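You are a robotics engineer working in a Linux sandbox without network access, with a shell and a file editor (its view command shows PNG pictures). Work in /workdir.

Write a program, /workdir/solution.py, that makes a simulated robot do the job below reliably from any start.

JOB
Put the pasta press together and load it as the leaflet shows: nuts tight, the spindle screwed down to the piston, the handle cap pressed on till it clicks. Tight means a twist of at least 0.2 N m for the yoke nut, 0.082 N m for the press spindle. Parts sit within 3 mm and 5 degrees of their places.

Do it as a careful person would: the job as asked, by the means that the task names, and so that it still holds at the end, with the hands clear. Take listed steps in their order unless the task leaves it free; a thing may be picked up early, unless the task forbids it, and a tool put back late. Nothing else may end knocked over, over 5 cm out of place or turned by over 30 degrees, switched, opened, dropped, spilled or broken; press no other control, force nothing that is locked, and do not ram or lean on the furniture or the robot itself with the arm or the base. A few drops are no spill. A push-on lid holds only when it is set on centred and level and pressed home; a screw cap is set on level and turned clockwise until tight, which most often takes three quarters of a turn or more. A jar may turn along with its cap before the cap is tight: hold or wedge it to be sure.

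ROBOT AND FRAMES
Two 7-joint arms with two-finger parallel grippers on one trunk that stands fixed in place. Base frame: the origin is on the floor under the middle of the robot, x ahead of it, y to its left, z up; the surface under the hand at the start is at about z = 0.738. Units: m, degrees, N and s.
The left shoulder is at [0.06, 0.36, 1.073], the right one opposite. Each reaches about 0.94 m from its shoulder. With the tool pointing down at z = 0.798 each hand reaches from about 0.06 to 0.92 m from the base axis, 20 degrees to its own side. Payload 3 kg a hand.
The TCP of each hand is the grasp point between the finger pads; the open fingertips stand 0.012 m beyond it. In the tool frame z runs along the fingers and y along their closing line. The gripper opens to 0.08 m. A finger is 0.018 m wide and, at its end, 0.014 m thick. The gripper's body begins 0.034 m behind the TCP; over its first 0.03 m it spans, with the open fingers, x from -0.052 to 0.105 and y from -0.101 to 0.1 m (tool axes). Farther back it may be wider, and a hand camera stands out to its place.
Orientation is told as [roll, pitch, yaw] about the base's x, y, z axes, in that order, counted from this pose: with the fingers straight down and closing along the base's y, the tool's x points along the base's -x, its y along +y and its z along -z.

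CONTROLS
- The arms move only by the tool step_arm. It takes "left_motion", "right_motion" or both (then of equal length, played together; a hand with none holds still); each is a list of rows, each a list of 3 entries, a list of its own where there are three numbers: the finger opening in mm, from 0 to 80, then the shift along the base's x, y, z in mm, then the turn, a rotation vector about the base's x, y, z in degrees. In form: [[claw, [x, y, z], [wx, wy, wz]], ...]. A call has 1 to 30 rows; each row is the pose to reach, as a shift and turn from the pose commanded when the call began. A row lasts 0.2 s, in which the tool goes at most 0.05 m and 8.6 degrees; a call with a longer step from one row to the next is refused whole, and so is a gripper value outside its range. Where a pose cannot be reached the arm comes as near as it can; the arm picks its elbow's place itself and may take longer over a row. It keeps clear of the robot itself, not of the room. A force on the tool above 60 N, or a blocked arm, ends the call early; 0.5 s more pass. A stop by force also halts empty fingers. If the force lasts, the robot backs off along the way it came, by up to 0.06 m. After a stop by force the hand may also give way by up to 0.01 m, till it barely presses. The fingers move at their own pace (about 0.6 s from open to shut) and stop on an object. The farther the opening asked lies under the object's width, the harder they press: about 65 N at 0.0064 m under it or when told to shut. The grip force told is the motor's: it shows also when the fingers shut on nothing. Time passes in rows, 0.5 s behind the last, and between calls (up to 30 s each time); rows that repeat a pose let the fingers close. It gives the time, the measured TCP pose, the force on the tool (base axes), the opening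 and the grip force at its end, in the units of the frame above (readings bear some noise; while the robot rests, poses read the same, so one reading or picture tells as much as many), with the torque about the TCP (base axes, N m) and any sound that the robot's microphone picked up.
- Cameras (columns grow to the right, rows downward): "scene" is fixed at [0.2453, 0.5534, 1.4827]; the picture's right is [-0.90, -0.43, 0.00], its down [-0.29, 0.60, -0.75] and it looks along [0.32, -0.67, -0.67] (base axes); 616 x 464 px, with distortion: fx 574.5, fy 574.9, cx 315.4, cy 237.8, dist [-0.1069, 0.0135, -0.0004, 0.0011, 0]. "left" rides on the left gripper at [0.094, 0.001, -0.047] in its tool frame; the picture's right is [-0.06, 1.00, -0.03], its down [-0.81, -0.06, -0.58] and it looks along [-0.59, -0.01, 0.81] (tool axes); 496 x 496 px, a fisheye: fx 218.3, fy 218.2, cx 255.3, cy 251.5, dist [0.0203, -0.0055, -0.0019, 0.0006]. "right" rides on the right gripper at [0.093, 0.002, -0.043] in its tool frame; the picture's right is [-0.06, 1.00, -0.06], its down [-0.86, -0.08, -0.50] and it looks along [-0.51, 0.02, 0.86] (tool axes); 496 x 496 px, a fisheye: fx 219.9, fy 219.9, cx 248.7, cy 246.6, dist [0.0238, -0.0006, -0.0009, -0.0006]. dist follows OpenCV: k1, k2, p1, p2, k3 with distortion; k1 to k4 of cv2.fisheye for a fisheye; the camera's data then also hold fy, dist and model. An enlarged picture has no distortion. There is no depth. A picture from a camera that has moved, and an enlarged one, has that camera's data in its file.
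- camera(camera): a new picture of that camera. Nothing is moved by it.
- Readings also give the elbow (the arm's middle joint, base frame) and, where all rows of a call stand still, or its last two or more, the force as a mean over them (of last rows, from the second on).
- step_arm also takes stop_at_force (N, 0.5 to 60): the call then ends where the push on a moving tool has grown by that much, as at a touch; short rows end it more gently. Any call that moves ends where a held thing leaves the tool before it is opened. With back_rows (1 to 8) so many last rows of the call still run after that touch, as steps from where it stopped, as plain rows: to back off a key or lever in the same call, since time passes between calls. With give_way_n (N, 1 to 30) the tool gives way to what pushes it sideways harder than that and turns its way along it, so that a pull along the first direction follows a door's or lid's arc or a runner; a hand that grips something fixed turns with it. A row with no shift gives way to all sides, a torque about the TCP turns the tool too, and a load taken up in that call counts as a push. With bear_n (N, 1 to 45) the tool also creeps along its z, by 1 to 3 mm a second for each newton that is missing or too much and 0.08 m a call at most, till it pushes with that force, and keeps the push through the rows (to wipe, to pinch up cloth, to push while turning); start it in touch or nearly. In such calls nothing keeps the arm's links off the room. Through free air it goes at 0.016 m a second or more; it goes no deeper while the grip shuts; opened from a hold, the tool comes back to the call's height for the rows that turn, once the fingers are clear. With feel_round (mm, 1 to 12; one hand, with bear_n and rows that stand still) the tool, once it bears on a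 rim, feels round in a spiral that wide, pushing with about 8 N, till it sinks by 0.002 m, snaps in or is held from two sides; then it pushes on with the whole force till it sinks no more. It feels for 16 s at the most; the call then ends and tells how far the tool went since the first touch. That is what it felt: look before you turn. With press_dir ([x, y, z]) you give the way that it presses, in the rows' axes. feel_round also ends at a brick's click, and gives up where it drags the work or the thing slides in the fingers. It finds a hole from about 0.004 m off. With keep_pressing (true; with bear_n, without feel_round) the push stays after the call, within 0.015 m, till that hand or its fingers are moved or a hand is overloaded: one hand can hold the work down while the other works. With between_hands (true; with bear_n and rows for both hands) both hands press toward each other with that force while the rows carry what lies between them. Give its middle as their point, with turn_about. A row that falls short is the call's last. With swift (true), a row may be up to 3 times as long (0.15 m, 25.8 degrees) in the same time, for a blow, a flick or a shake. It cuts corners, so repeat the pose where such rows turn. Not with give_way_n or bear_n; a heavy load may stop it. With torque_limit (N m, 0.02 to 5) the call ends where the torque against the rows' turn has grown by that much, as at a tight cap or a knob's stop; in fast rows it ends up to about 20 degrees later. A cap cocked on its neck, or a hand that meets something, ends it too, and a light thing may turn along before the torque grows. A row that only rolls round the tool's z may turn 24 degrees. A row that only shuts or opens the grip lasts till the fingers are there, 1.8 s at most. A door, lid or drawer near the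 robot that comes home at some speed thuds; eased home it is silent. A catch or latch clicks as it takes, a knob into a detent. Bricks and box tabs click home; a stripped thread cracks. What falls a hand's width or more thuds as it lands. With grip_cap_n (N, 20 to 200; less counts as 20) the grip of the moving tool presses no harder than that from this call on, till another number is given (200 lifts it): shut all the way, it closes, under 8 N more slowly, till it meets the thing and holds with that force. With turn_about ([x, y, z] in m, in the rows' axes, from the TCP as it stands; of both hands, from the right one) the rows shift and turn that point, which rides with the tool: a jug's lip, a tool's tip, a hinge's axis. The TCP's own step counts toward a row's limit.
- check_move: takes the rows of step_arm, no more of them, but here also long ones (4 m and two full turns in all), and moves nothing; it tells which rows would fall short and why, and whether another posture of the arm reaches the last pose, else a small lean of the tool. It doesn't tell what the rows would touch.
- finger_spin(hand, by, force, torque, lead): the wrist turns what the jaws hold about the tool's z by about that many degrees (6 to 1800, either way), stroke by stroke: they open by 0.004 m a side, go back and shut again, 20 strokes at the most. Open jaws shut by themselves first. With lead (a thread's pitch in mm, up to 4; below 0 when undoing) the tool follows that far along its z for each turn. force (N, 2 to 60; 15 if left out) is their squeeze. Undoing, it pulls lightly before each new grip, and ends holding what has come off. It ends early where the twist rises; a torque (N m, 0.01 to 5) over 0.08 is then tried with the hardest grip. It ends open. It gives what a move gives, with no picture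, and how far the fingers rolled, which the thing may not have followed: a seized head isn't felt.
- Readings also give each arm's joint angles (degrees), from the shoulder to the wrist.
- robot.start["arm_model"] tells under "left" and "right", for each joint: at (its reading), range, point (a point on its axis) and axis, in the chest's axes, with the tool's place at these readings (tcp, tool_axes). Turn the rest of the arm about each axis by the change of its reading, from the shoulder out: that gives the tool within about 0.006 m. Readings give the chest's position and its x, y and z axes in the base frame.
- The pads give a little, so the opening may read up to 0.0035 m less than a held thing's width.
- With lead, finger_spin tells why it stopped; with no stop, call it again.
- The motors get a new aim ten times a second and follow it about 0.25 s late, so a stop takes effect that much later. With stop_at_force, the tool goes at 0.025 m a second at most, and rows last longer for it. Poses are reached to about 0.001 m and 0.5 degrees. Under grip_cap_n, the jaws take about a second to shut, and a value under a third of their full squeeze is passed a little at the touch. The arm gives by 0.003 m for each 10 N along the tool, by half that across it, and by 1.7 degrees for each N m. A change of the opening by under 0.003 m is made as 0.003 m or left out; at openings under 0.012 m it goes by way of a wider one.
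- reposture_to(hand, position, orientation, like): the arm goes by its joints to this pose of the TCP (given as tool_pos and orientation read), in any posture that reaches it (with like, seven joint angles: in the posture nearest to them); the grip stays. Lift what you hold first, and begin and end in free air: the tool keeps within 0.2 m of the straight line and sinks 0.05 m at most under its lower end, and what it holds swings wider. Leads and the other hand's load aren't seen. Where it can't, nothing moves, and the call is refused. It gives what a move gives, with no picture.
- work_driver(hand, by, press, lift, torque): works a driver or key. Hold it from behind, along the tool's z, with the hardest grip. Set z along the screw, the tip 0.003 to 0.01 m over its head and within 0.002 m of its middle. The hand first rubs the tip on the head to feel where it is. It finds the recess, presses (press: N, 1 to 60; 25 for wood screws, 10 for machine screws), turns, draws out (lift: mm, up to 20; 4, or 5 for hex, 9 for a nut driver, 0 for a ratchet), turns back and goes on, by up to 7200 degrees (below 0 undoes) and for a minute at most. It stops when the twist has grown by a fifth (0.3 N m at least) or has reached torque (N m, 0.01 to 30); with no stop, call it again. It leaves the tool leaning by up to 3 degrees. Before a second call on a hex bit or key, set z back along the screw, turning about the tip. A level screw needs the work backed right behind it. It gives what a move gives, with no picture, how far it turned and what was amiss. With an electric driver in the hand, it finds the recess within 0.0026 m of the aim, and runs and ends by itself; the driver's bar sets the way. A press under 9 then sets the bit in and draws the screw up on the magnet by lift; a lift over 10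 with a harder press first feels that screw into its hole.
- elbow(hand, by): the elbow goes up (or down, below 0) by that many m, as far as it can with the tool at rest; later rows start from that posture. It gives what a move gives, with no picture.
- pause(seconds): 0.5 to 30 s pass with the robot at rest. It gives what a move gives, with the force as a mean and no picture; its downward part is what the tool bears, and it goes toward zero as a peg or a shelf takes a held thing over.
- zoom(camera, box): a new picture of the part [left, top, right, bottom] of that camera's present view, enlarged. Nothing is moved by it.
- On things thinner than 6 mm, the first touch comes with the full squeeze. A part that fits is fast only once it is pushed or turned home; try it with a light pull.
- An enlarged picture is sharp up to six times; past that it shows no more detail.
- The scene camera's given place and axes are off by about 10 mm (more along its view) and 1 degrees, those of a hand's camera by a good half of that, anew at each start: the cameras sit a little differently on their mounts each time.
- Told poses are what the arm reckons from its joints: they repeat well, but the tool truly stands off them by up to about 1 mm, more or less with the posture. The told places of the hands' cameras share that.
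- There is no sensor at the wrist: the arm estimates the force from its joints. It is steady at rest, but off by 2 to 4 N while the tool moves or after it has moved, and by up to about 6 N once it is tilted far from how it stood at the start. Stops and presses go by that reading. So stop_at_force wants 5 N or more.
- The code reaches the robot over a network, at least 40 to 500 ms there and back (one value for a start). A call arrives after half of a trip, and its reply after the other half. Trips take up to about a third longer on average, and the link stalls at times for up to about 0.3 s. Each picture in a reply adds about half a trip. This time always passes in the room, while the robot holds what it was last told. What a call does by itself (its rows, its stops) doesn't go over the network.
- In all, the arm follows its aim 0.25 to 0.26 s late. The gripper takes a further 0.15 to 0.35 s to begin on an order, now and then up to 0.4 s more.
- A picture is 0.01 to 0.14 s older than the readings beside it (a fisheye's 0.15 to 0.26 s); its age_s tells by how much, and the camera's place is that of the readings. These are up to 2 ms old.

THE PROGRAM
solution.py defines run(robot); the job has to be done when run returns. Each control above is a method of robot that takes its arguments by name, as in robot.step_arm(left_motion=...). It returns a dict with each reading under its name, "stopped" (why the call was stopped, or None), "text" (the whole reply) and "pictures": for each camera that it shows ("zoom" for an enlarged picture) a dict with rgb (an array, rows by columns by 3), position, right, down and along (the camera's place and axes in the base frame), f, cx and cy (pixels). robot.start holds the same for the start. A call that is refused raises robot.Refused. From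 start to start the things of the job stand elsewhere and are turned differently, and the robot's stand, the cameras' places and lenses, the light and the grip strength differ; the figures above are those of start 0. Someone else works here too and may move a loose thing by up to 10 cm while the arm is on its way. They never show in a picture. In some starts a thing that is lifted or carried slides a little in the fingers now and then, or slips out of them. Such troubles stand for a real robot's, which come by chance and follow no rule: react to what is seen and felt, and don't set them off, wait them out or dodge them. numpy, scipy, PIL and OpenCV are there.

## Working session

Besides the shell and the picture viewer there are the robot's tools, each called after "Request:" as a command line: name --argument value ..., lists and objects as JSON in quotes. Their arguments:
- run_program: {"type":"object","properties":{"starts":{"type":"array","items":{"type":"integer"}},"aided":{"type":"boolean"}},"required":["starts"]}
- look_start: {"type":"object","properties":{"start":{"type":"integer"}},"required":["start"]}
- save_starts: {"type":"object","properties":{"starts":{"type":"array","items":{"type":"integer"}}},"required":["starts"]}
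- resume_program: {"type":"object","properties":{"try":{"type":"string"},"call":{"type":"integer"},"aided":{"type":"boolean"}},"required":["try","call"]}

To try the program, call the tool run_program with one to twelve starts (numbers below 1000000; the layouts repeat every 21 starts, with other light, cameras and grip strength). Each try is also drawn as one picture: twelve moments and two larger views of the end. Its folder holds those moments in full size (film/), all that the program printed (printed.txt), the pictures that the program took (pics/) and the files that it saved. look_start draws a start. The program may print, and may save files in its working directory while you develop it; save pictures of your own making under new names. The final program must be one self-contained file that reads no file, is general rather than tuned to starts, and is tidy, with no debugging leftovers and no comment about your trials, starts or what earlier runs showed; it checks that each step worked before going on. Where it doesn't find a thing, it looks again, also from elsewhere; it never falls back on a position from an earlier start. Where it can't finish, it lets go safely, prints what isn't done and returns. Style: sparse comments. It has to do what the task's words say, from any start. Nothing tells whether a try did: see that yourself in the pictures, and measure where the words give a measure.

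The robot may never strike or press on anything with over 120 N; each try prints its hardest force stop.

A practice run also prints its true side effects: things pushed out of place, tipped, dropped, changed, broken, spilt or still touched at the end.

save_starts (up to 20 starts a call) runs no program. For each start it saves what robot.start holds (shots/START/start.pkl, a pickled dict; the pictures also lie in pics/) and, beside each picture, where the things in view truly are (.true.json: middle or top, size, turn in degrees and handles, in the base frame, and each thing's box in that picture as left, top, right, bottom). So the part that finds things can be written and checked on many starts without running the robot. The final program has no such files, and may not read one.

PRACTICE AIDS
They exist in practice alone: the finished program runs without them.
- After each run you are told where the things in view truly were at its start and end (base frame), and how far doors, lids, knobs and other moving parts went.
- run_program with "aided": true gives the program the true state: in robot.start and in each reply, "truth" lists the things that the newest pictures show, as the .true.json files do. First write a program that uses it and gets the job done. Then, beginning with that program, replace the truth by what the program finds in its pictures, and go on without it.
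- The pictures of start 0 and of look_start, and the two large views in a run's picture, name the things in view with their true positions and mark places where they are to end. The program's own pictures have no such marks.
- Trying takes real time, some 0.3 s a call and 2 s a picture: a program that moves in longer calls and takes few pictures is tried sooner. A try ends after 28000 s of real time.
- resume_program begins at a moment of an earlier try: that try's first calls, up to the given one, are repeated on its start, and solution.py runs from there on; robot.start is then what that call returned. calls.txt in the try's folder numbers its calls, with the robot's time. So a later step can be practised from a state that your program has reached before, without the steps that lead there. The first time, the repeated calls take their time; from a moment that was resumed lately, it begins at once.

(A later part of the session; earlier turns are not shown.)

```bash
cd /workdir && cat src/g_work.py
```

```text
# ---------------------------------------------------------------- looking, picking and carrying

# For the left hand: place against the stand, yaw and lean.
SURVEY = [(-0.20, 0.27, 0, (0, 0)), (-0.02, 0.30, -100, (15, 0)), (0.03, 0.25, -175, (0, 0)), (0.03, 0.06, -170, (0, 0)),
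          (-0.10, 0.10, -90, (25, 0)), (-0.16, 0.10, -90, (-22, 0)), (-0.15, 0.05, 0, (0, 25)), (-0.20, 0.12, 0, (0, -15)),
          (-0.12, 0.10, 70, (0, 0))]
# How a load may have slid (mm) or swung (degrees) between the pads.
SLIPS = [(drop, 0) for drop in (0, 6, 12, 18, -6)] + [(0, angle) for angle in (7, -7, 14, -14, 22, -22)]
TOUCH, SNAG = 7, 18


class Worker:
    """Both arms at the bench: surveys it, and picks up, carries and sets down parts."""

    def __init__(self, robot):
        self.readings = dict(robot.start, sounds='')
        self.arms = tuple(Arm(robot, self.readings, side) for side in ('left', 'right'))
        self.bench = None
        self.surveyed, self.mounted, self.astray, self.touches = [], [], [], []
        self.load = self.hold = self.grip = self.width = None

    def loose(self, kind=None):
        return [p for p in self.bench.parts if p not in self.mounted and kind in (None, p.kind)]

    def others(self, *without):
        """What can hide a thing from the camera."""
        things = self.bench.without(self.load, *without).things
        return [t for t in things if t not in without] + ([self.carried()] if self.load and self.load not in without else [])

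    def park(self, arm):
        rest = REST * (1, arm.sign, 1)
        if np.linalg.norm(arm.pos - rest) > 0.02:
            self.arm = arm
            self.travel(rest, attitude(0))

    def work_with(self, arm):
        for other in self.arms:
            if other is not arm:
                self.park(other)
        self.arm = arm

    def room_along(self, rows, sway=0.0):
        bench = self.bench.without(self.load)
        room = body_room(bench, self.arm, *stacked(rows), max(self.arm.claw, self.arm.read('opening')), sway).min()
        if self.load:
            room = min(room, bench.room(np.array([self.load_rim(row) for row in rows])).min())
        return room

    def hanging(self, axes):
        """How far hand and load reach under the TCP."""
        load = -self.load_rim((np.zeros(3), axes))[:, 2].min() if self.load else 0
        return max(underside(self.arm, axes), 12 * MM, load)

    def way_to(self, pos, axes, start=None):
        """Rows within the arm's reach, at a pace that suits the load and keeping it upright where the wrist can."""
        arm = self.arm
        stride = (45 if not self.load else 15 if self.load.kind == 'dough' else 35) * MM
        for upright in (bool(self.load), False):
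            rows = arm.path((arm.pos if start is None else start, arm.axes), (pos, axes), stride, upright)
            rows = [(within_reach(arm, p, a), a) for p, a in rows]
            if not upright or wrist_angles(arm, *stacked(rows))[1].max() < 70:
                return rows

    def cross(self, pos, axes):
        """Goes up, and across to over a pose at a height where nothing is in the way."""
        arm = self.arm
        height = max(arm.pos[2], pos[2])
        if self.bench:
            floor = self.bench.table + max(self.hanging(a) for _, a in self.way_to(pos, axes))
            height = max(height, floor + (0.02 if apart(arm.pos, pos) < 0.07 else 0.06 if self.load else 0.15))
        sway = min(40, np.linalg.norm(turn_of(axes @ arm.axes.T))) * MM
        while True:
            across = self.way_to(at_height(pos, height), axes, at_height(arm.pos, height))
            if not self.bench or height > floor + 0.38 or self.room_along(across, sway) > 22 * MM:
                break
            height += 0.02
        self.glide(self.way_to(at_height(arm.pos, height), arm.axes))
        steep = min(-a[2, 2] for _, a in across) < 0.88
        for stop in across[8:-3:7] * bool(steep) + across[-1:]:
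            rows = self.way_to(*stop)
            self.glide(rows + rows[-1:])
            if self.bench:
                arm.raise_elbow()

    def travel(self, pos, axes, claw=None):
        try:
            self.cross(pos, axes)
            if claw is not None:
                self.arm.claw = claw
            self.glide(self.way_to(pos, axes))
        except Blocked:
            if self.bench:
                self.bench.snags.append((pos, axes[:, 1]))
            raise

    def follow(self, rows, **options):
        """Runs rows, and tells whether they were stopped; a lightly held load may be told lost when it is not."""
        arm = self.arm
        for _ in range(5):
            stopped = arm.follow(rows, **options)
            if 'left the tool' not in str(stopped):
                return bool(stopped)
            if self.load and not self.holding():
                break
            rows = rows[np.argmin([np.linalg.norm(p - arm.pos) + 0.1 * np.linalg.norm(a - arm.axes) for p, a in rows]):]
        raise Trouble('a part slipped out of the fingers')

    def glide(self, rows):
        """Follows rows that should touch nothing, warily where the room is tight."""
        wary = {'stop_at_force': SNAG} if self.bench and self.room_along(rows) < 9 * MM else {}
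        if self.follow(rows, **wary):
            raise Blocked(f'the {self.arm.side} arm was stopped on its way')

    def feel(self, rows, force=TOUCH):
        """Follows rows until a touch, and tells whether there was one."""
        return self.follow(rows + rows[-1:] * 2, stop_at_force=force, free=False)

    def rise(self, height):
        """Goes straight up, stepping aside from whatever catches."""
        arm, top = self.arm, self.arm.pos[2] + height
        for _ in range(6):
            goal = within_reach(arm, at_height(arm.pos, top), arm.axes)
            if not self.feel(arm.path((arm.pos, arm.axes), (goal, arm.axes), 5 * MM), SNAG):
                return
            force = arm.read('contact_force')
            aside = np.hypot(*force[:2]) < 5 and not self.load
            arm.nudge(0.2 * MM * force + aside * 5 * MM * unit(at_height(arm.pos - self.bench.stand.pos, 0)))
        raise Trouble(f'the {arm.side} hand is caught')

    # Looking

    def look_down(self, pos, axes):
        while self.bench and self.room_along([(within_reach(self.arm, pos, axes), axes)]) < 30 * MM:
            pos = pos + 0.02 * UP
        self.travel(pos, axes)
        if not self.load and self.arm.claw < 80 * MM:
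            self.arm.set_claw(80 * MM)

    def tour(self, arm, centre):
        self.work_with(arm)
        views = []
        for ahead, aside, yaw, lean in SURVEY:
            axes = attitude(arm.sign * yaw, (arm.sign * lean[0], lean[1], 0))
            self.look_down(centre + [ahead, arm.sign * aside, 0.345], axes)
            views.append(arm.overview())
        return views

    def circle(self, centre, middle, radius):
        """Pictures of a ball from all round a place on the table."""
        if not self.load:
            self.work_with(min(self.arms, key=lambda arm: apart(arm.shoulder, centre) - 0.05 * (arm is self.arm)))
        views = []
        for yaw in self.arm.sign * np.array([60, -15, -95, -170]) + heading(centre - self.arm.shoulder):
            axes = attitude(yaw)
            self.look_down(centre + 0.02 * axes[:, 0] + 0.29 * UP, axes)
            views.append(self.arm.zoom(middle, radius))
        return views

    def survey(self):
        centre = spot_stand([arm.lens for arm in self.arms], 0.738)
        views, heights = [], []
        for arm in self.arms:
            own = self.tour(arm, centre)
            arm.mount, height = calibrate(own, centre[2])
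            views += own
            heights.append(height)
        table = np.mean(heights)
        stand = find_stand(views, centre, table)
        if stand.score < 0.2:
            raise Trouble('the stand is nowhere to be seen')
        kinds = [step.kind for step in STEPS]
        for ahead, aside in ((0.08, 0), (0.05, 0.25), (0.05, -0.25), (-0.2, -0.2), (-0.2, 0.2), (None, None)):
            parts = find_parts(kinds, views, around(stand), table, [stand])
            if len(parts) == len(kinds):
                break
            if ahead is None:
                raise Trouble('some parts are nowhere to be seen')
            views += self.circle(stand.pos + (ahead, aside, 0.04), stand.pos + (ahead, aside, 0.07), 0.19)
        board = find_board(views, table, [stand] + [part for part in parts if part.kind in ON_BOARD])
        self.bench, self.surveyed = Bench(table, stand, board, parts), views
        self.bench.map_clutter(relief(views, self.bench.grid, table))
        log('SURVEY', table * 1e3, stand.pos * 1e3, stand.scale * 1e5, stand.score, [(t.kind, round(float(t.score), 2)) for t in parts])  # dev

    def sight(self, part, reach=6):
        """Corrects a part's place by a fresh picture, and tells whether it is there."""
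        view = self.arm.zoom(part.middle, part.reach + (14 + reach) * MM)
        seen = fit(part, [view], level_ways(part), reach, self.others(part))
        log('sight', part.kind, (seen.pos - part.pos)[:2] / MM, wrap(seen.yaw - part.yaw), seen.score, likeness(seen, [view], self.bench.table, self.others(part)))  # dev
        if seen.score < 0.55 * LOOKS[part.kind].fit:
            return False
        part.pos, part.axes = seen.pos, seen.axes
        return True

    def take_stock(self, views, grid):
        """Notes where the views show the loose parts now, and looks closely at what may be a missing one."""
        loose = [part for part in self.loose() if part is not self.load and (part in self.astray or part.upright)]
        found = find_parts([part.kind for part in loose], views, grid, self.bench.table, [self.bench.stand] + self.mounted)
        pairs = [(apart(part.pos, seen.pos), part, seen) for part in loose for seen in found if seen.kind == part.kind]
        matched = {}
        for distance, part, seen in sorted(pairs, key=lambda pair: 0.02 if pair[1] in self.astray else pair[0]):
            if part not in matched and seen not in matched.values() and (distance < 0.004 or seen.score > 0.7):
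                log('stock', part.kind, (seen.pos - part.pos) / MM, seen.score)  # dev
                matched[part] = seen
                part.pos, part.axes = seen.pos, seen.axes
        for part in list(self.astray):
            sights = new_sights(part, views, self.surveyed, grid, self.bench.without(self.load, *self.astray))
            if any(self.examine(part, thing, spot) for thing, spot in [(part, part.pos)] * (part in matched) + sights):
                self.astray.remove(part)

    def examine(self, part, thing, spot):
        """Looks at a thing on a spot from all round; if it is the part, notes how it rests."""
        views = self.circle(spot, thing.middle, thing.reach + 25 * MM)
        seen = resting_pose(thing, spot, views, self.bench.without(part, *self.astray))
        log('FOUND', part.kind, seen.slant, seen.middle * 1e3, seen.yaw, thing.score, seen.score)  # dev
        if seen.score < (0.45 if seen.lying else 0.55):
            return False
        part.pos, part.axes = seen.pos, seen.axes
        return True

    def search(self):
        """Looks for the parts that are not where they were: close by, then all over the bench."""
        for part in list(self.astray):
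            centre = at_height(part.middle, self.bench.table)
            views = self.circle(centre, centre + 0.03 * UP, 0.19)
            self.take_stock(views, Grid(centre - 0.22, centre + 0.22, 1.5 * MM))
            for arm in self.arms:
                if part in self.astray and not self.load:
                    views += self.tour(arm, self.bench.stand.pos)
                    self.take_stock(views, around(self.bench.stand))
        if self.astray:
            raise Lost(f'the {self.astray[0].kind} is nowhere to be seen')

    def miss(self, part):
        self.astray.append(part)
        raise Trouble(f'the {part.kind} is not where it was')

    # Holding

    def carried(self, pose=None):
        pos, axes = pose or self.arm.measured()
        axes = axes @ self.grip.axes.T
        return self.load.moved(pos - axes @ self.grip.point, axes)

    def load_rim(self, pose):
        """Points round the load, which sags when it is held off its middle."""
        rim = self.carried(pose).rim
        return rim - UP * np.linalg.norm(rim - pose[0], axis=1, keepdims=True) * 0.2 * bool(self.hold.site)

    def note_grip(self, seen):
        """Notes how the load truly sits in the hand; hold stays as it was planned."""
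        pos, axes = self.arm.measured()
        self.grip = copy.copy(self.hold)
        self.grip.point, self.grip.axes = (pos - seen.pos) @ seen.axes, seen.axes.T @ axes

    def rows_through(self, part_axes, *legs):
        """Rows that take the load's foot through places, each with its stride in mm."""
        rows = [(self.arm.pos, self.arm.axes)]
        for foot, stride in legs:
            rows += self.arm.path(rows[-1], self.grip.pose(foot, part_axes), stride * MM)
        return rows[1:]

    def take_hold(self, part, way):
        hold, arm = way.hold, way.hold.arm
        log('PICK', part.kind, way.cost, arm.side, hold.tilt, hold.site, part.pos * 1e3)  # dev
        self.work_with(arm)
        part.axes = way.taken
        pos, axes = hold.pose(part.pos, part.axes)
        above = UP * (part.rim[:, 2].max() - pos[2] + 35 * MM)
        roomy = body_room(self.bench, arm, (pos + above)[None], axes[None], 80 * MM).min() > 9 * MM
        self.travel(pos + above, axes, 80 * MM if roomy else hold.opening)
        if not self.sight(part, 6 if part.upright else 3) and part.upright:
            self.miss(part)
        pos, axes = hold.pose(part.pos, part.axes)
        arm.claw = hold.opening
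        arm.move(within_reach(arm, pos + above, axes), axes, rest=3)
        touched = self.feel(arm.path((arm.pos, arm.axes), (pos, axes), 5 * MM), 10)
        doubt = 0 if part.upright else 3 * MM
        if not touched or arm.pos[2] < pos[2] + 2 * MM + doubt:
            arm.grasp(hold.width, soft=part.kind == 'dough')
        log('opening', arm.read('opening') / MM, hold.width / MM)  # dev
        self.width = arm.read('opening')
        if not (hold.width - 5 * MM if part.upright or part.slant else 6 * MM) < self.width < hold.width + 2.5 * MM + doubt:
            arm.set_claw(hold.opening, rows=3)
            self.bench.snags.append((pos, axes[:, 1]))
            self.miss(part)
        self.load, self.hold, self.touches = part, hold, [doubt]
        pos, axes = arm.measured()
        self.note_grip(part.moved(part.pos + axes[:, 1] * ((pos - part.pos) @ axes[:, 1])))

    def pick_up(self, part, way):
        self.take_hold(part, way)
        arm, out = self.arm, way_out(self.bench.without(part), part)
        if out is not None and out.any():
            self.rise(3 * MM)
            self.glide(arm.path((arm.pos, arm.axes), (arm.pos + out, arm.axes), 5 * MM))
        self.rise(50 * MM)
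        if part.kind == 'dough':
            self.inspect_load()

    def holding(self):
        arm = self.arm
        return abs(arm.read('opening') - self.width) < 6 * MM and (arm.read('grip_force') > 1 or arm.squeeze() > 0.45)

    def inspect_load(self):
        """Measures how the load sits in the fingers."""
        self.arm.come_to_rest()
        if not self.holding():
            raise Trouble('a part slipped out of the fingers')
        pos, axes = self.arm.measured()
        guess = self.carried()
        shape, side = guess.shape, axes[:, 1]
        spots = [(x, 0, 12) for x in (-55, 0, 55)] if shape.long else [(0, 0, z) for z in {10, max(10, shape.height - 20)}]
        ways = [shift(UP, 1.5), swing(side, 0.6 * max(shape.height, shape.radius) + 20, 1.5)]
        if guess.kind == 'dough':
            views, enough = [self.arm.zoom(guess.middle, guess.reach + 10 * MM)], 0.85
        else:
            views, enough = [self.arm.zoom(guess.world(spot), (shape.breadth + 18) * guess.scale) for spot in spots], 0.55
            ways += [shift(unit(np.cross(side, UP)), 3), shift(side, 1)]
        fits = []
        for drop, angle in SLIPS:
            spin = turn(side * angle)
            slipped = guess.moved(pos + spin @ (guess.pos - pos) - drop * MM * UP, spin @ guess.axes)
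            fits.append(fit(slipped, views, ways, 4, self.others(self.load), pos))
        seen = max(fits, key=lambda thing: thing.score + 0.03 * (thing is fits[0]))
        log('in hand', guess.kind, (seen.pos - guess.pos) @ axes / MM, (turn_of(seen.axes @ guess.axes.T) @ axes)[1], seen.score, fits.index(seen))  # dev
        if seen.score > enough * LOOKS[guess.kind].fit:
            self.note_grip(seen)

    def hand_over(self):
        """Passes an upturned load to the other hand, which takes it by its top."""
        giver, part = self.arm, self.load
        taker = next(arm for arm in self.arms if arm is not giver)
        hold = Hold(taker, part.kind, part.scale)
        place, axes = np.array([0.46, 0, self.bench.table + 0.3]), attitude(70 * giver.sign, (-90 * giver.sign, 0, 0))
        self.travel(place, axes)
        self.inspect_load()
        held = self.carried()
        spin = 0 if part.shape.long else heading(held.axes.T @ giver.axes[:, 1])
        pos, axes = max((hold.pose(held.pos, held.axes @ yawed(spin + k)) for k in (0, 180)), key=lambda pose: pose[1][:, 0] @ (-1, 0, 1))
        self.arm, self.load, taker.claw = taker, None, hold.opening
        try:
            self.travel(pos - 60 * MM * axes[:, 2], axes)
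            self.feel(taker.path((taker.pos, taker.axes), (pos, axes), 5 * MM), 10)
            taken = abs(taker.set_claw(0, rows=5) - hold.width) < 5 * MM
            free = giver if taken else taker
            free.set_claw(hold.opening, rows=3)
            free.move(free.pos - 0.1 * free.axes[:, 2], stride=15 * MM)
            self.park(free)
        finally:
            self.arm, self.load = giver, part
        if taken:
            self.arm, self.hold = taker, hold
            self.note_grip(held)
            part.axes = np.eye(3)

    def let_go(self):
        there = self.carried()
        part, self.load = self.load, None
        part.pos, part.axes = there.pos, there.axes if there.slant else yawed(there.yaw)
        self.arm.set_claw(self.hold.opening, rows=4)
        self.rise(max(25 * MM, part.rim[:, 2].max() - self.arm.pos[2] + 30 * MM))

    def has_landed(self, there, axes):
        """Whether the load touched as high as it was picked up or touched before, or else is seen to have slid."""
        excess = (self.arm.measured()[0] - self.hold.pose(there.pos, axes)[0])[2]
        if any(excess < earlier + 4 * MM for earlier in self.touches):
            return True
        self.touches.append(excess)
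        self.inspect_load()
        return self.carried().pos[2] < there.pos[2] + 4 * MM

    def set_down(self, there, axes):
        part = self.load
        log('SET DOWN', part.kind, there.pos * 1e3)  # dev
        self.travel(*self.grip.pose(there.pos + 45 * MM * UP, axes))
        if not self.hold.site:
            self.inspect_load()
        overshoot = (0.7 if part.kind == 'dough' else 8) * MM
        self.feel(self.rows_through(axes, (there.pos + 4 * MM * UP, 4), (there.pos - overshoot * UP, 1)))
        log('foot', (self.carried().pos - there.pos) / MM)  # dev
        if not self.has_landed(there, axes):
            self.bench.bare[self.bench.grid.cell(there.rim)] = False
            raise Trouble(f'the {part.kind} could not be set down')
        self.let_go()
        part.pos[2] = there.pos[2] if part.slant else self.bench.table
        if not self.sight(part, reach=9):
            self.miss(part)
```

```bash
cd /workdir && cat src/h_job.py
```

```text
# ---------------------------------------------------------------- the job

# Per screwed part: the thread's pitch in mm, and twists in N m, of which the first that the pads can give is used.
THREADS = {'nut': (1.25, (0.3, 0.25, 0.21)), 'spindle': (6, (0.2, 0.15, 0.1))}
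NUDGES = [yawed(angle) @ (radius, 0, 0) for radius, step in ((0, 180), (1.3, 90), (2.6, 45)) for angle in range(0, 360, step)]
FIRM = 48


class Job(Worker):
    """Brings all parts within grasp, then mounts them in the leaflet's order."""

    @property
    def step(self):
        return STEPS[len(self.mounted)]

    def ways(self, part):
        return ways_to_hold(self.arms, part)

    def awkwardness(self, part, bench=None):
        return route((bench or self.bench).without(part), self.ways(part), part).cost

    def outlook(self):
        """Per loose part: its step, and the bench as it will be by then."""
        bench, outlook = self.bench, {}
        for step in STEPS[len(self.mounted):]:
            alike = [part for part in self.loose(step.kind) if part not in outlook]
            part = min(alike, key=lambda p: self.awkwardness(p, bench)) if len(alike) > 1 else alike[0]
            outlook[part] = step, bench.without(part)
            bench = bench.without(part, added=[seated(bench.stand, step, step.home)])
        return outlook

    def plan_relay(self, part, use=None):
        """A route that takes a part to a free spot, from which it can be used now or else mounted in its turn."""
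        bench = later = self.bench.without(part)
        picks = [Route(0, self.grip, None, None), Route(30, self.hold, None, None)]
        if part is not self.load:
            picks = picks_of(bench, self.ways(part), part)
        if part.lying:
            return plan_righting(bench, self.arms, part, picks)
        if not (use or part.slant):
            step, later = self.outlook()[part]
            use = mounting(later, step)
        return relay(bench, picks[:4], free_spots(bench, part), lambda there: route(later, self.ways(part), there, use, 15).cost)

    def put_aside(self, part, plan=None):
        """Takes a part to a handier place on the table."""
        way, there = plan or self.plan_relay(part)
        if there is None:
            raise Trouble(f'the {part.kind} cannot be moved')
        if part is not self.load:
            self.pick_up(part, way)
        self.set_down(there, way.put)

    def fetch(self, parts, ways, use):
        """Picks up the handiest of the parts, by way of the table where that gives a better grip."""
        for relays in range(3):
            way, part = min(((route(self.bench.without(p), ways, p, use(p)), p) for p in parts), key=lambda pair: pair[0].cost)
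            if way.cost > 30:
                plan, moved = min(((self.plan_relay(p, use(p)), p) for p in parts), key=lambda pair: pair[0][0].cost)
                if plan[0].cost + 12 * (1 + relays) < way.cost:
                    self.put_aside(moved, plan)
                    continue
            if way.cost < np.inf:
                self.pick_up(part, way)
                return way
        raise Trouble(f'the {parts[0].kind} cannot be gripped where it is')

    def stand_up(self, part):
        """Does the next thing that gets a fallen part back on its foot."""
        if self.awkwardness(part) > AWKWARD + 10:
            lump = part.tipped(at_height(part.middle, part.rim[:, 2].min()), 0, 2)
            if part.lying and part.kind in UPTURNED and self.awkwardness(lump) < np.inf:
                part.pos, part.axes = lump.pos, lump.axes
            elif self.bring_within_grasp(part):
                return
        plan = self.plan_relay(part)
        if part.lying and part.kind not in ONE_WAY_UP:
            part.reverse()
            if (other := self.plan_relay(part))[0].cost < plan[0].cost:
                plan = other
            else:
                part.reverse()
        plain = [hold for hold in self.ways(part) if part.slant == 180 and not hold.tilt and bool(hold.site) == part.shape.long]
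        way = route(self.bench.without(part), plain, part)
        log('RIGHTING', part.kind, plan[0].cost, plan[1] and plan[1].slant, way.cost)  # dev
        if way.cost < AWKWARD:
            self.pick_up(part, way)
            self.hand_over()
            self.put_aside(part)
        else:
            self.put_aside(part, plan)
        if not self.examine(part, part, at_height(part.middle, self.bench.table)):
            self.miss(part)

    # Raking parts out from behind the stand

    def push(self, part, push):
        arm = self.arm
        stroke = plan_stroke(self.bench.without(part, self.load), self.hold, part, push)
        shaft, gap = stroke.axes[:, 2], 5 * MM * unit(stroke.way)
        log('PUSH', part.kind, push, stroke.cost, heading(stroke.way), np.degrees(np.arccos(min(1, shaft[2]))))  # dev
        self.travel(*self.grip.pose(stroke.start - gap + 0.09 * shaft, stroke.axes))
        self.inspect_load()
        if np.linalg.norm(turn_of(self.grip.axes.T @ self.hold.axes)) > 6:
            raise Trouble('the pillar has turned in the fingers')
        self.sight(part)
        start = first_touch(part, push, shaft, self.bench.table)
        blocked = self.feel(self.rows_through(stroke.axes, (start - gap + 0.08 * shaft, 5), (start - gap, 5)))
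        if not blocked:
            self.sight(part, reach=3)
            start = first_touch(part, push, shaft, self.bench.table)
            self.feel(self.rows_through(stroke.axes, (start - gap, 2), (start + stroke.way, 3)))
            there = pushed(part, push, np.clip((self.carried().pos - start) @ stroke.way / push.length ** 2, 0, 1))
            part.pos, part.axes = there.pos, there.axes
            arm.move(arm.pos - gap)
        seen = self.sight(part, reach=12)
        self.glide(self.way_to(arm.pos + 0.09 * shaft, arm.axes))
        if not (seen or self.sight(part, reach=12)):
            self.miss(part)

    def rakes(self, pillar):
        """What it costs to get the pillar into each hold that serves for raking."""
        ways = holds(self.arms, pillar.kind, pillar.scale, (0, 18, -18))
        if self.load:
            return {hold: REGRIP * (hold is not self.hold) for hold in ways}
        return {hold: min(route(self.bench.without(pillar), [hold], pillar).cost, REGRIP) / 2 for hold in ways}

    def rake_out(self, part, pillar, plan):
        for _ in range(20):
            hold, push = plan[0]
            if self.load and hold is not self.hold:
                self.put_aside(pillar)
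            if not self.load:
                self.fetch([pillar], [hold], lambda _: lambda other: (0 if other.arm is hold.arm else np.inf, None))
            bench = self.bench.without(part, pillar)
            if plan_stroke(bench, hold, part, push).cost < np.inf:
                self.push(part, push)
            if self.awkwardness(part, bench) < AWKWARD - 2:
                break
            plan = plan[1:]
            if not plan or not raking_works(bench, self.arms, part, plan):
                plan = plan_raking(bench, self.arms, part, self.rakes(pillar), 600)
                log('REPLAN', plan and [(h.arm.side[0], h.tilt, *p[:2]) for h, p in plan])  # dev
            if not plan:
                break
        self.put_aside(pillar)

    def free_a_rake(self, part, bench):
        """Takes the last mounted part off again if that leads to a rake for the part, and tells whether it did."""
        rake = max((k for k, p in enumerate(self.mounted) if p.kind in ON_BOARD), default=0)
        if not rake or not plan_raking(bench.without(*self.mounted[rake:]), self.arms, part, self.rakes(self.mounted[rake]), 400):
            return False
        self.dismount()
        return True

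    def bring_within_grasp(self, part):
        """Does the next thing that helps to get at a part, and tells whether there was any."""
        if self.awkwardness(part) < AWKWARD:
            self.put_aside(part)
            return True
        movable = []
        while more := [p for p in self.loose() if p not in movable and p is not part
                       and self.awkwardness(p, self.bench.without(*movable)) < AWKWARD]:
            movable += more
        bench, plan = self.bench.without(part), []
        pillar = min((p for p in movable if p.kind in ON_BOARD and p.upright), default=None,
                     key=lambda p: (p.kind != 'pillar', self.awkwardness(p)))
        if not can_grip(bench.without(*movable), self.arms, part):
            if pillar is None:
                return self.free_a_rake(part, bench.without(*movable))
            bench = bench.without(pillar)
            plan = (plan_raking(bench, self.arms, part, self.rakes(pillar), 60)
                    or plan_raking(bench.without(*movable), self.arms, part, self.rakes(pillar), 1200))
            log('RAKE', part.kind, plan and [(h.arm.side[0], h.tilt, *p[:2]) for h, p in plan])  # dev
            if not plan:
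                return False
        in_the_way = hindrances(bench, self.arms, part, plan, movable)
        for other in in_the_way:
            self.bring_within_grasp(other)
        if plan:
            self.rake_out(part, pillar, plan)
        return bool(plan or in_the_way)

    def prepare(self):
        """Moves the parts that no hand could grip once their turn has come."""
        for _ in range(16):
            stuck = [part for part, (_, later) in self.outlook().items() if self.awkwardness(part, later) > AWKWARD]
            log('STUCK', [p.kind for p in stuck])  # dev
            if not any(self.bring_within_grasp(part) for part in sorted(stuck, key=self.awkwardness)):
                return

    # Mounting

    def line_up(self, step):
        """The stand, shifted as the camera sees the piece that the load goes on to."""
        stand = self.bench.stand
        guide = next((part for part in self.mounted if part.kind == step.guide), Thing(step.guide, stand.scale, stand.pos, stand.axes))
        spots = [stand.world([x, 0, step.entry - 4]) for x in ((-ROD_X, ROD_X) if step.kind == 'yoke' else (step.x,))]
        views = [self.arm.zoom(spot, {'stand': 90, 'barrel': 40, 'yoke': 45}.get(step.guide, 24) * MM) for spot in spots]
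        ways = [shift(*way) for way in zip(np.eye(3), (1.2, 1.2, 0.5))] + [swing(UP, 60, 0.3)] * (step.kind == 'yoke')
        seen = fit(guide, views, ways, 3, self.others(guide))
        seen = stand.moved(stand.pos + seen.pos - guide.pos, seen.axes @ guide.axes.T @ stand.axes) if seen.score > 0.2 else stand
        log('guide', (seen.pos - stand.pos) @ stand.axes / MM, seen.yaw - stand.yaw, fit(guide, views, ways, 3, self.others(guide)).score)  # dev
        return seen.moved(at_height(seen.pos, stand.pos[2]))

    def height_of_load(self):
        return self.bench.stand.local(self.carried().pos)[2]

    def bring_over(self, step, axes):
        """Carries the load low as far as the stand, and then up over its place."""
        arm, stand = self.arm, self.bench.stand
        pos, axes = self.grip.pose(stand.world([step.x, 0, hover(step)]), axes)
        beside = at_height(stand.pos, arm.pos[2]) + 0.2 * unit(at_height(arm.pos - stand.pos, 0))
        if apart(arm.pos, stand.pos) > 0.19:
            self.cross(beside, yawed(heading(beside - arm.shoulder) - heading(pos - arm.shoulder)) @ axes)
        self.travel(pos, axes)

    def insert(self, step, axes):
        """Lowers the load into or onto its place, feeling round if it does not go."""
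        self.bring_over(step, axes)
        for nudge in NUDGES:
            self.inspect_load()
            if np.linalg.norm(turn_of(self.grip.axes.T @ self.hold.axes)) > 8:
                raise Trouble(f'the {step.kind} has turned in the fingers')
            stand = self.line_up(step)
            if step.kind == 'spindle':
                axes = self.turned_for_handle(step, axes)
            over, inside, near, end = (stand.world([step.x + nudge[0], nudge[1], z]) for z in (
                step.entry + 5, max(step.entry - 8, step.down), min(step.down + 5, max(step.entry - 8, step.down)),
                step.down - (0 if step.slack > 8 else 5)))
            rows = self.rows_through(axes, (over, 5))
            self.glide(rows + rows[-1:] * 2)
            self.readings['sounds'] = ''
            touched = self.feel(self.rows_through(axes, (inside, 1.2), (near, 5 if step.kind == 'pillar' else 2), (end, 1)))
            short = self.height_of_load() - step.down
            if step.kind != 'dough' and step.down + short < step.entry - 1.2 and (short > step.slack or step.kind == 'piston'):
                self.arm.press(short * stand.scale, FIRM if step.kind == 'piston' else SNAG)
            short = self.height_of_load() - step.down
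            log('foot', stand.local(self.carried().pos), step.down, touched)  # dev
            if short < step.slack and (short > -3.5 or step.kind == 'spindle'):
                return
            self.lift_off(step)
        raise Trouble(f'the {step.kind} does not go into its place')

    def turned_for_handle(self, step, axes):
        """The spindle's axes at which its thread ends with the square in line with the yoke."""
        held = self.carried()
        square = square_of(held, [self.arm.zoom(held.world([0, 0, 106]), 20 * MM)])
        final = heading(axes[:, 0]) + square.yaw - held.yaw - 360 * 26 / THREADS[step.kind][0]
        log('square', wrap(square.yaw, 90), square.score, wrap(self.bench.stand.yaw - final, 90))  # dev
        return yawed(wrap(self.bench.stand.yaw - final, 90)) @ axes

    def gauge(self, part, step, height, reach=5):
        """The height at which a picture shows the part on the stand, or None."""
        guess = part.moved(self.bench.stand.world([step.x, 0, height]))
        top = guess.world([0, 0, max(guess.shape.height - 30, guess.shape.height / 2)])
        view = self.arm.zoom(top, min(guess.reach + 15 * MM, 0.06))
        ways = [shift(UP, 0.4 * reach), shift([1, 0, 0], 0.6), shift([0, 1, 0], 0.6)] + [swing(UP, 80, 1)] * bool(guess.shape.long)
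        seen = fit(guess, [view], ways, reach, [self.bench.stand] + self.mounted)
        log('gauge', step.kind, self.bench.stand.local(seen.pos), height, seen.score)  # dev
        return self.bench.stand.local(seen.pos)[2] if seen.score > 0.55 * LOOKS[step.kind].fit else None

    def screw_down(self, step):
        arm, scale = self.arm, self.bench.stand.scale
        pitch, twists = THREADS[step.kind]
        pos, axes = arm.pos, arm.axes
        top = height = self.height_of_load()
        idle = 0
        while idle < 2 * len(twists):
            angle = int(np.clip(360 * (height - step.home) / pitch + 120, 120, 720 if pitch < 4 else 360))
            tight = arm.spin(angle, min(pitch, 4), twists[idle // 2])
            expected = max(step.home, height - pitch * angle / 360)
            seen = self.gauge(self.load, step, expected, reach=7) or expected
            idle += seen > height - 0.3
            height = seen
            if tight and height < step.home + 1.5:
                return
            if tight:
                self.unscrew(step)
                raise Trouble(f'the {step.kind} is stuck on its thread')
            arm.claw = self.hold.opening
            arm.move(pos - (top - height) * scale * UP, axes, stride=5 * MM, rest=2)
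        raise Trouble(f'the {step.kind} does not get tight')

    def unscrew(self, step):
        pitch, twists = THREADS[step.kind]
        for _ in range(4):
            self.arm.spin(-1800, -min(pitch, 4), 2 * twists[0])
            if self.holding():
                break
        self.arm.set_claw(0, rows=3)

    def take_again(self, part, step):
        """Grips a part that sits on the stand."""
        bench = self.bench.without(part)
        way = route(bench, self.ways(part), part, mounting(bench, step))
        if way.cost == np.inf:
            raise Trouble(f'the {part.kind} cannot be gripped where it is')
        self.take_hold(part, way._replace(taken=way.put) if step.kind in SCREWED else way)

    def lift_off(self, step):
        self.rise((hover(step) - self.height_of_load()) * self.bench.stand.scale)

    def dismount(self):
        part = self.mounted.pop()
        self.take_again(part, self.step)
        if part.kind in SCREWED:
            self.unscrew(self.step)
        self.lift_off(self.step)
        self.inspect_load()
        self.put_aside(part)

    def press_home(self, part, step):
        """Presses on a part's top with the shut fingers."""
        way = route(self.bench.without(part), self.ways(part), seated(self.bench.stand, step, step.home))
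        if way.cost == np.inf:
            raise Trouble(f'the {step.kind} cannot be pressed home')
        self.work_with(way.hold.arm)
        arm, axes = self.arm, way.taken @ way.hold.axes
        pos = self.bench.stand.world([step.x, 0, step.home + 0.5 + part.shape.height]) - 12 * MM * axes[:, 2]
        self.travel(pos + 32 * MM * UP, axes)
        arm.set_claw(0, rows=4)
        self.feel(arm.path((arm.pos, arm.axes), (pos, axes), 1.5 * MM))
        arm.press(arm.measured()[0][2] - pos[2] + 3 * MM * (step.kind == 'cap'), FIRM + 4, till_click=step.kind == 'cap')
        self.rise(30 * MM)
        arm.set_claw(80 * MM, rows=3)

    def has_entered(self, part, step):
        """Whether a part is so far in its place that it need not be lifted again."""
        x, y, height = self.bench.stand.local(part.pos)
        limit = step.entry - 2 if step.kind in SCREWED + ('piston', 'cap') else step.home + 3
        return np.hypot(x - step.x, y) < 3.5 and step.home - 3 < height < limit and not part.slant

    def mount(self):
        step, parts = self.step, self.loose(self.step.kind)
        part = next((part for part in parts if self.has_entered(part, step)), None)
        if not part:
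            if min(map(self.awkwardness, parts)) == np.inf:
                self.prepare()
            if self.step is not step:
                return
            way = self.fetch(parts, self.ways(parts[0]), lambda part: mounting(self.bench.without(part), step))
            part = self.load
            self.insert(step, way.put)
            if step.kind == 'cap':
                self.arm.press(4 * MM, FIRM, till_click=True)
        elif step.kind in SCREWED:
            self.take_again(part, step)
        if step.kind in SCREWED:
            self.screw_down(step)
        if self.load:
            self.let_go()
            self.check(part, step)
        for presses_left in (2, 1, 0):
            proud = self.bench.stand.local(part.pos)[2] - step.home
            if abs(proud) < (2 if step.kind == 'piston' and presses_left else 3) and (step.kind != 'cap' or self.arm.clicked()):
                break
            if step.kind not in ('piston', 'cap') or not presses_left:
                raise Trouble(f'the {step.kind} is not home')
            self.press_home(part, step)
            self.check(part, step)
        part.pos = seated(self.bench.stand, step, step.home).pos
        if step.kind == 'spindle':
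            view = self.arm.zoom(part.world([0, 0, 104]), 26 * MM)
            square = square_of(fit(part, [view], SLIDE + [shift(UP, 0.5)], 3), [view])
            part.axes = yawed(self.bench.stand.yaw + wrap(square.yaw - self.bench.stand.yaw, 90))
            log('square ends', wrap(square.yaw - self.bench.stand.yaw, 90), square.score)  # dev
        self.mounted.append(part)
        self.readings['sounds'] = ''

    def barrel_filled(self):
        """Whether the barrel's mouth is about as light as its wall; it is dark when empty."""
        barrel = next(part for part in self.mounted if part.kind == 'barrel')
        view = self.arm.zoom(barrel.world([0, 0, 85]), 45 * MM)
        eye = barrel.local(view.pos)
        top, wall = np.vstack([ring(radius, 80)[:, :3] for radius in (4, 9, 14)]), ring(25.4, 80)[:, :3]
        in_mouth = np.linalg.norm((top + (eye - top) * 20 / (eye[2] - 80))[:, :2], axis=1)
        shown = top[in_mouth < max(18, in_mouth.min() + 2)], wall[wall @ unit(at_height(eye, 0)) > 15]
        mouth, outside = (np.median(view.sample(view.rgb, view.project(barrel.world(p))[None])[0, :, 1]) + 8 for p in shown)
        log('mouth', mouth, outside, len(shown[0]), eye)  # dev
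        return mouth > 0.4 * outside

    def check(self, part, step):
        """Notes the height at which the part sits now that it is let go."""
        stand, height = self.bench.stand, None
        if step.kind == 'dough':
            self.rise(20 * MM)
            height = self.gauge(part, step, step.down) or (self.barrel_filled() and step.home)
        else:
            for _ in range(3):
                if height := self.gauge(part, step, step.home) or self.gauge(part, step, stand.local(part.pos)[2]):
                    break
                self.rise(25 * MM)
        if not height:
            self.miss(part)
        part.pos = stand.world([step.x, 0, height])

    # Seeing it through

    def search_place(self, part, step):
        """Looks whether a part that went astray has landed on its place."""
        bench = self.bench.without(*self.astray)
        poses = [part.moved(bench.stand.world([step.x, 0, z])) for z in np.arange(step.home, step.entry + 5, 7)]
        views = self.circle(poses[-1].pos - 0.1 * UP, (poses[0].middle + poses[-1].middle) / 2,
                            part.reach + (poses[-1].pos - poses[0].pos)[2] / 2 + 15 * MM)
        fits = [fit(pose, views, level_ways(pose) + [shift(UP)], 4, bench.things) for pose in poses]
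        seen = rated(max(fits, key=score_of), views, bench, 1)
        log('ON PLACE?', part.kind, bench.stand.local(seen.pos), seen.score)  # dev
        if part.kind == 'dough' and (seen.score < 0.6 or bench.stand.local(seen.pos)[2] < step.down - 15):
            seen = poses[0]
            seen.score = self.barrel_filled()
        if seen.score > 0.6:
            part.pos, part.axes = seen.pos, seen.axes
            self.astray.remove(part)

    def unload(self):
        """Gets the hand empty and in free air."""
        self.arm.trust_readings()
        self.arm.untwist()
        if self.load and not self.holding():
            lost = self.carried()
            self.load.pos, self.load.axes = lost.pos, yawed(lost.yaw)
            self.astray.append(self.load)
            self.load = None
        if self.load and self.has_entered(self.carried(), self.step):
            self.let_go()
        if self.load:
            self.put_aside(self.load)
        self.rise(60 * MM)

    def recover(self):
        """Frees the hand, finds what went astray and stands up what has fallen."""
        self.unload()
        if not self.bench:
            return
        for part in list(self.astray):
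            if part.kind == self.step.kind and apart(part.pos, self.bench.stand.world([self.step.x, 0, 0])) < 25 * MM:
                self.search_place(part, self.step)
        self.search()
        for _ in range(12):
            if fallen := [part for part in self.loose() if not part.upright]:
                self.stand_up(min(fallen, key=self.awkwardness))
        if fallen:
            raise Trouble(f'the {fallen[0].kind} cannot be stood up')

    def persist(self, action):
        """Does a thing, recovering from troubles unless the same one keeps coming."""
        troubles = Counter()
        while True:
            try:
                if troubles:
                    self.recover()
                return action()
            except Exception as trouble:
                log('TROUBLE', _tb.format_exc().strip().split('\n')[-1] if isinstance(trouble, Trouble) else 'BUG: ' + repr(_tb.format_exc()))  # dev
                self.bench and checkpoint(self, f'trouble{self.arm.robot.n}')  # dev
                troubles[str(trouble)] += 1
                if troubles[str(trouble)] > (1 if isinstance(trouble, Lost) else 7):
                    raise

    def carry_out(self):
        if not self.bench:  # dev
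          self.persist(self.survey)
          checkpoint(self, 'survey')  # dev
        self.persist(self.prepare)
        for _ in range(2 * len(STEPS)):
            checkpoint(self, f'{len(self.mounted)}')  # dev
            self.persist(self.mount)
            if len(self.mounted) == len(STEPS):
                return
        raise Trouble('a part stays out of reach')

    def withdraw(self):
        """Lets go of any load where it is supported, and takes both hands clear."""
        if self.load:
                self.unload()
        if self.load:
            self.feel(self.way_to(at_height(self.arm.pos, self.bench.table), self.arm.axes))
            self.let_go()
        for arm in sorted(self.arms, key=lambda arm: arm is not self.arm):
            self.park(arm)


def run(robot):
    robot = Spy(robot)  # dev
    job = Job(robot)
    job = resumed(job, robot)  # dev
    try:
        job.carry_out()
        print('The pasta press is put together and loaded.')
    except Exception as trouble:
        print(f'Not done: {", ".join(step.kind for step in STEPS[len(job.mounted):])}; {trouble}.')
    try:
        final_look(job)  # dev
        job.withdraw()
    except Exception as trouble:
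        print(f'The hands are not clear; {trouble}.')
```

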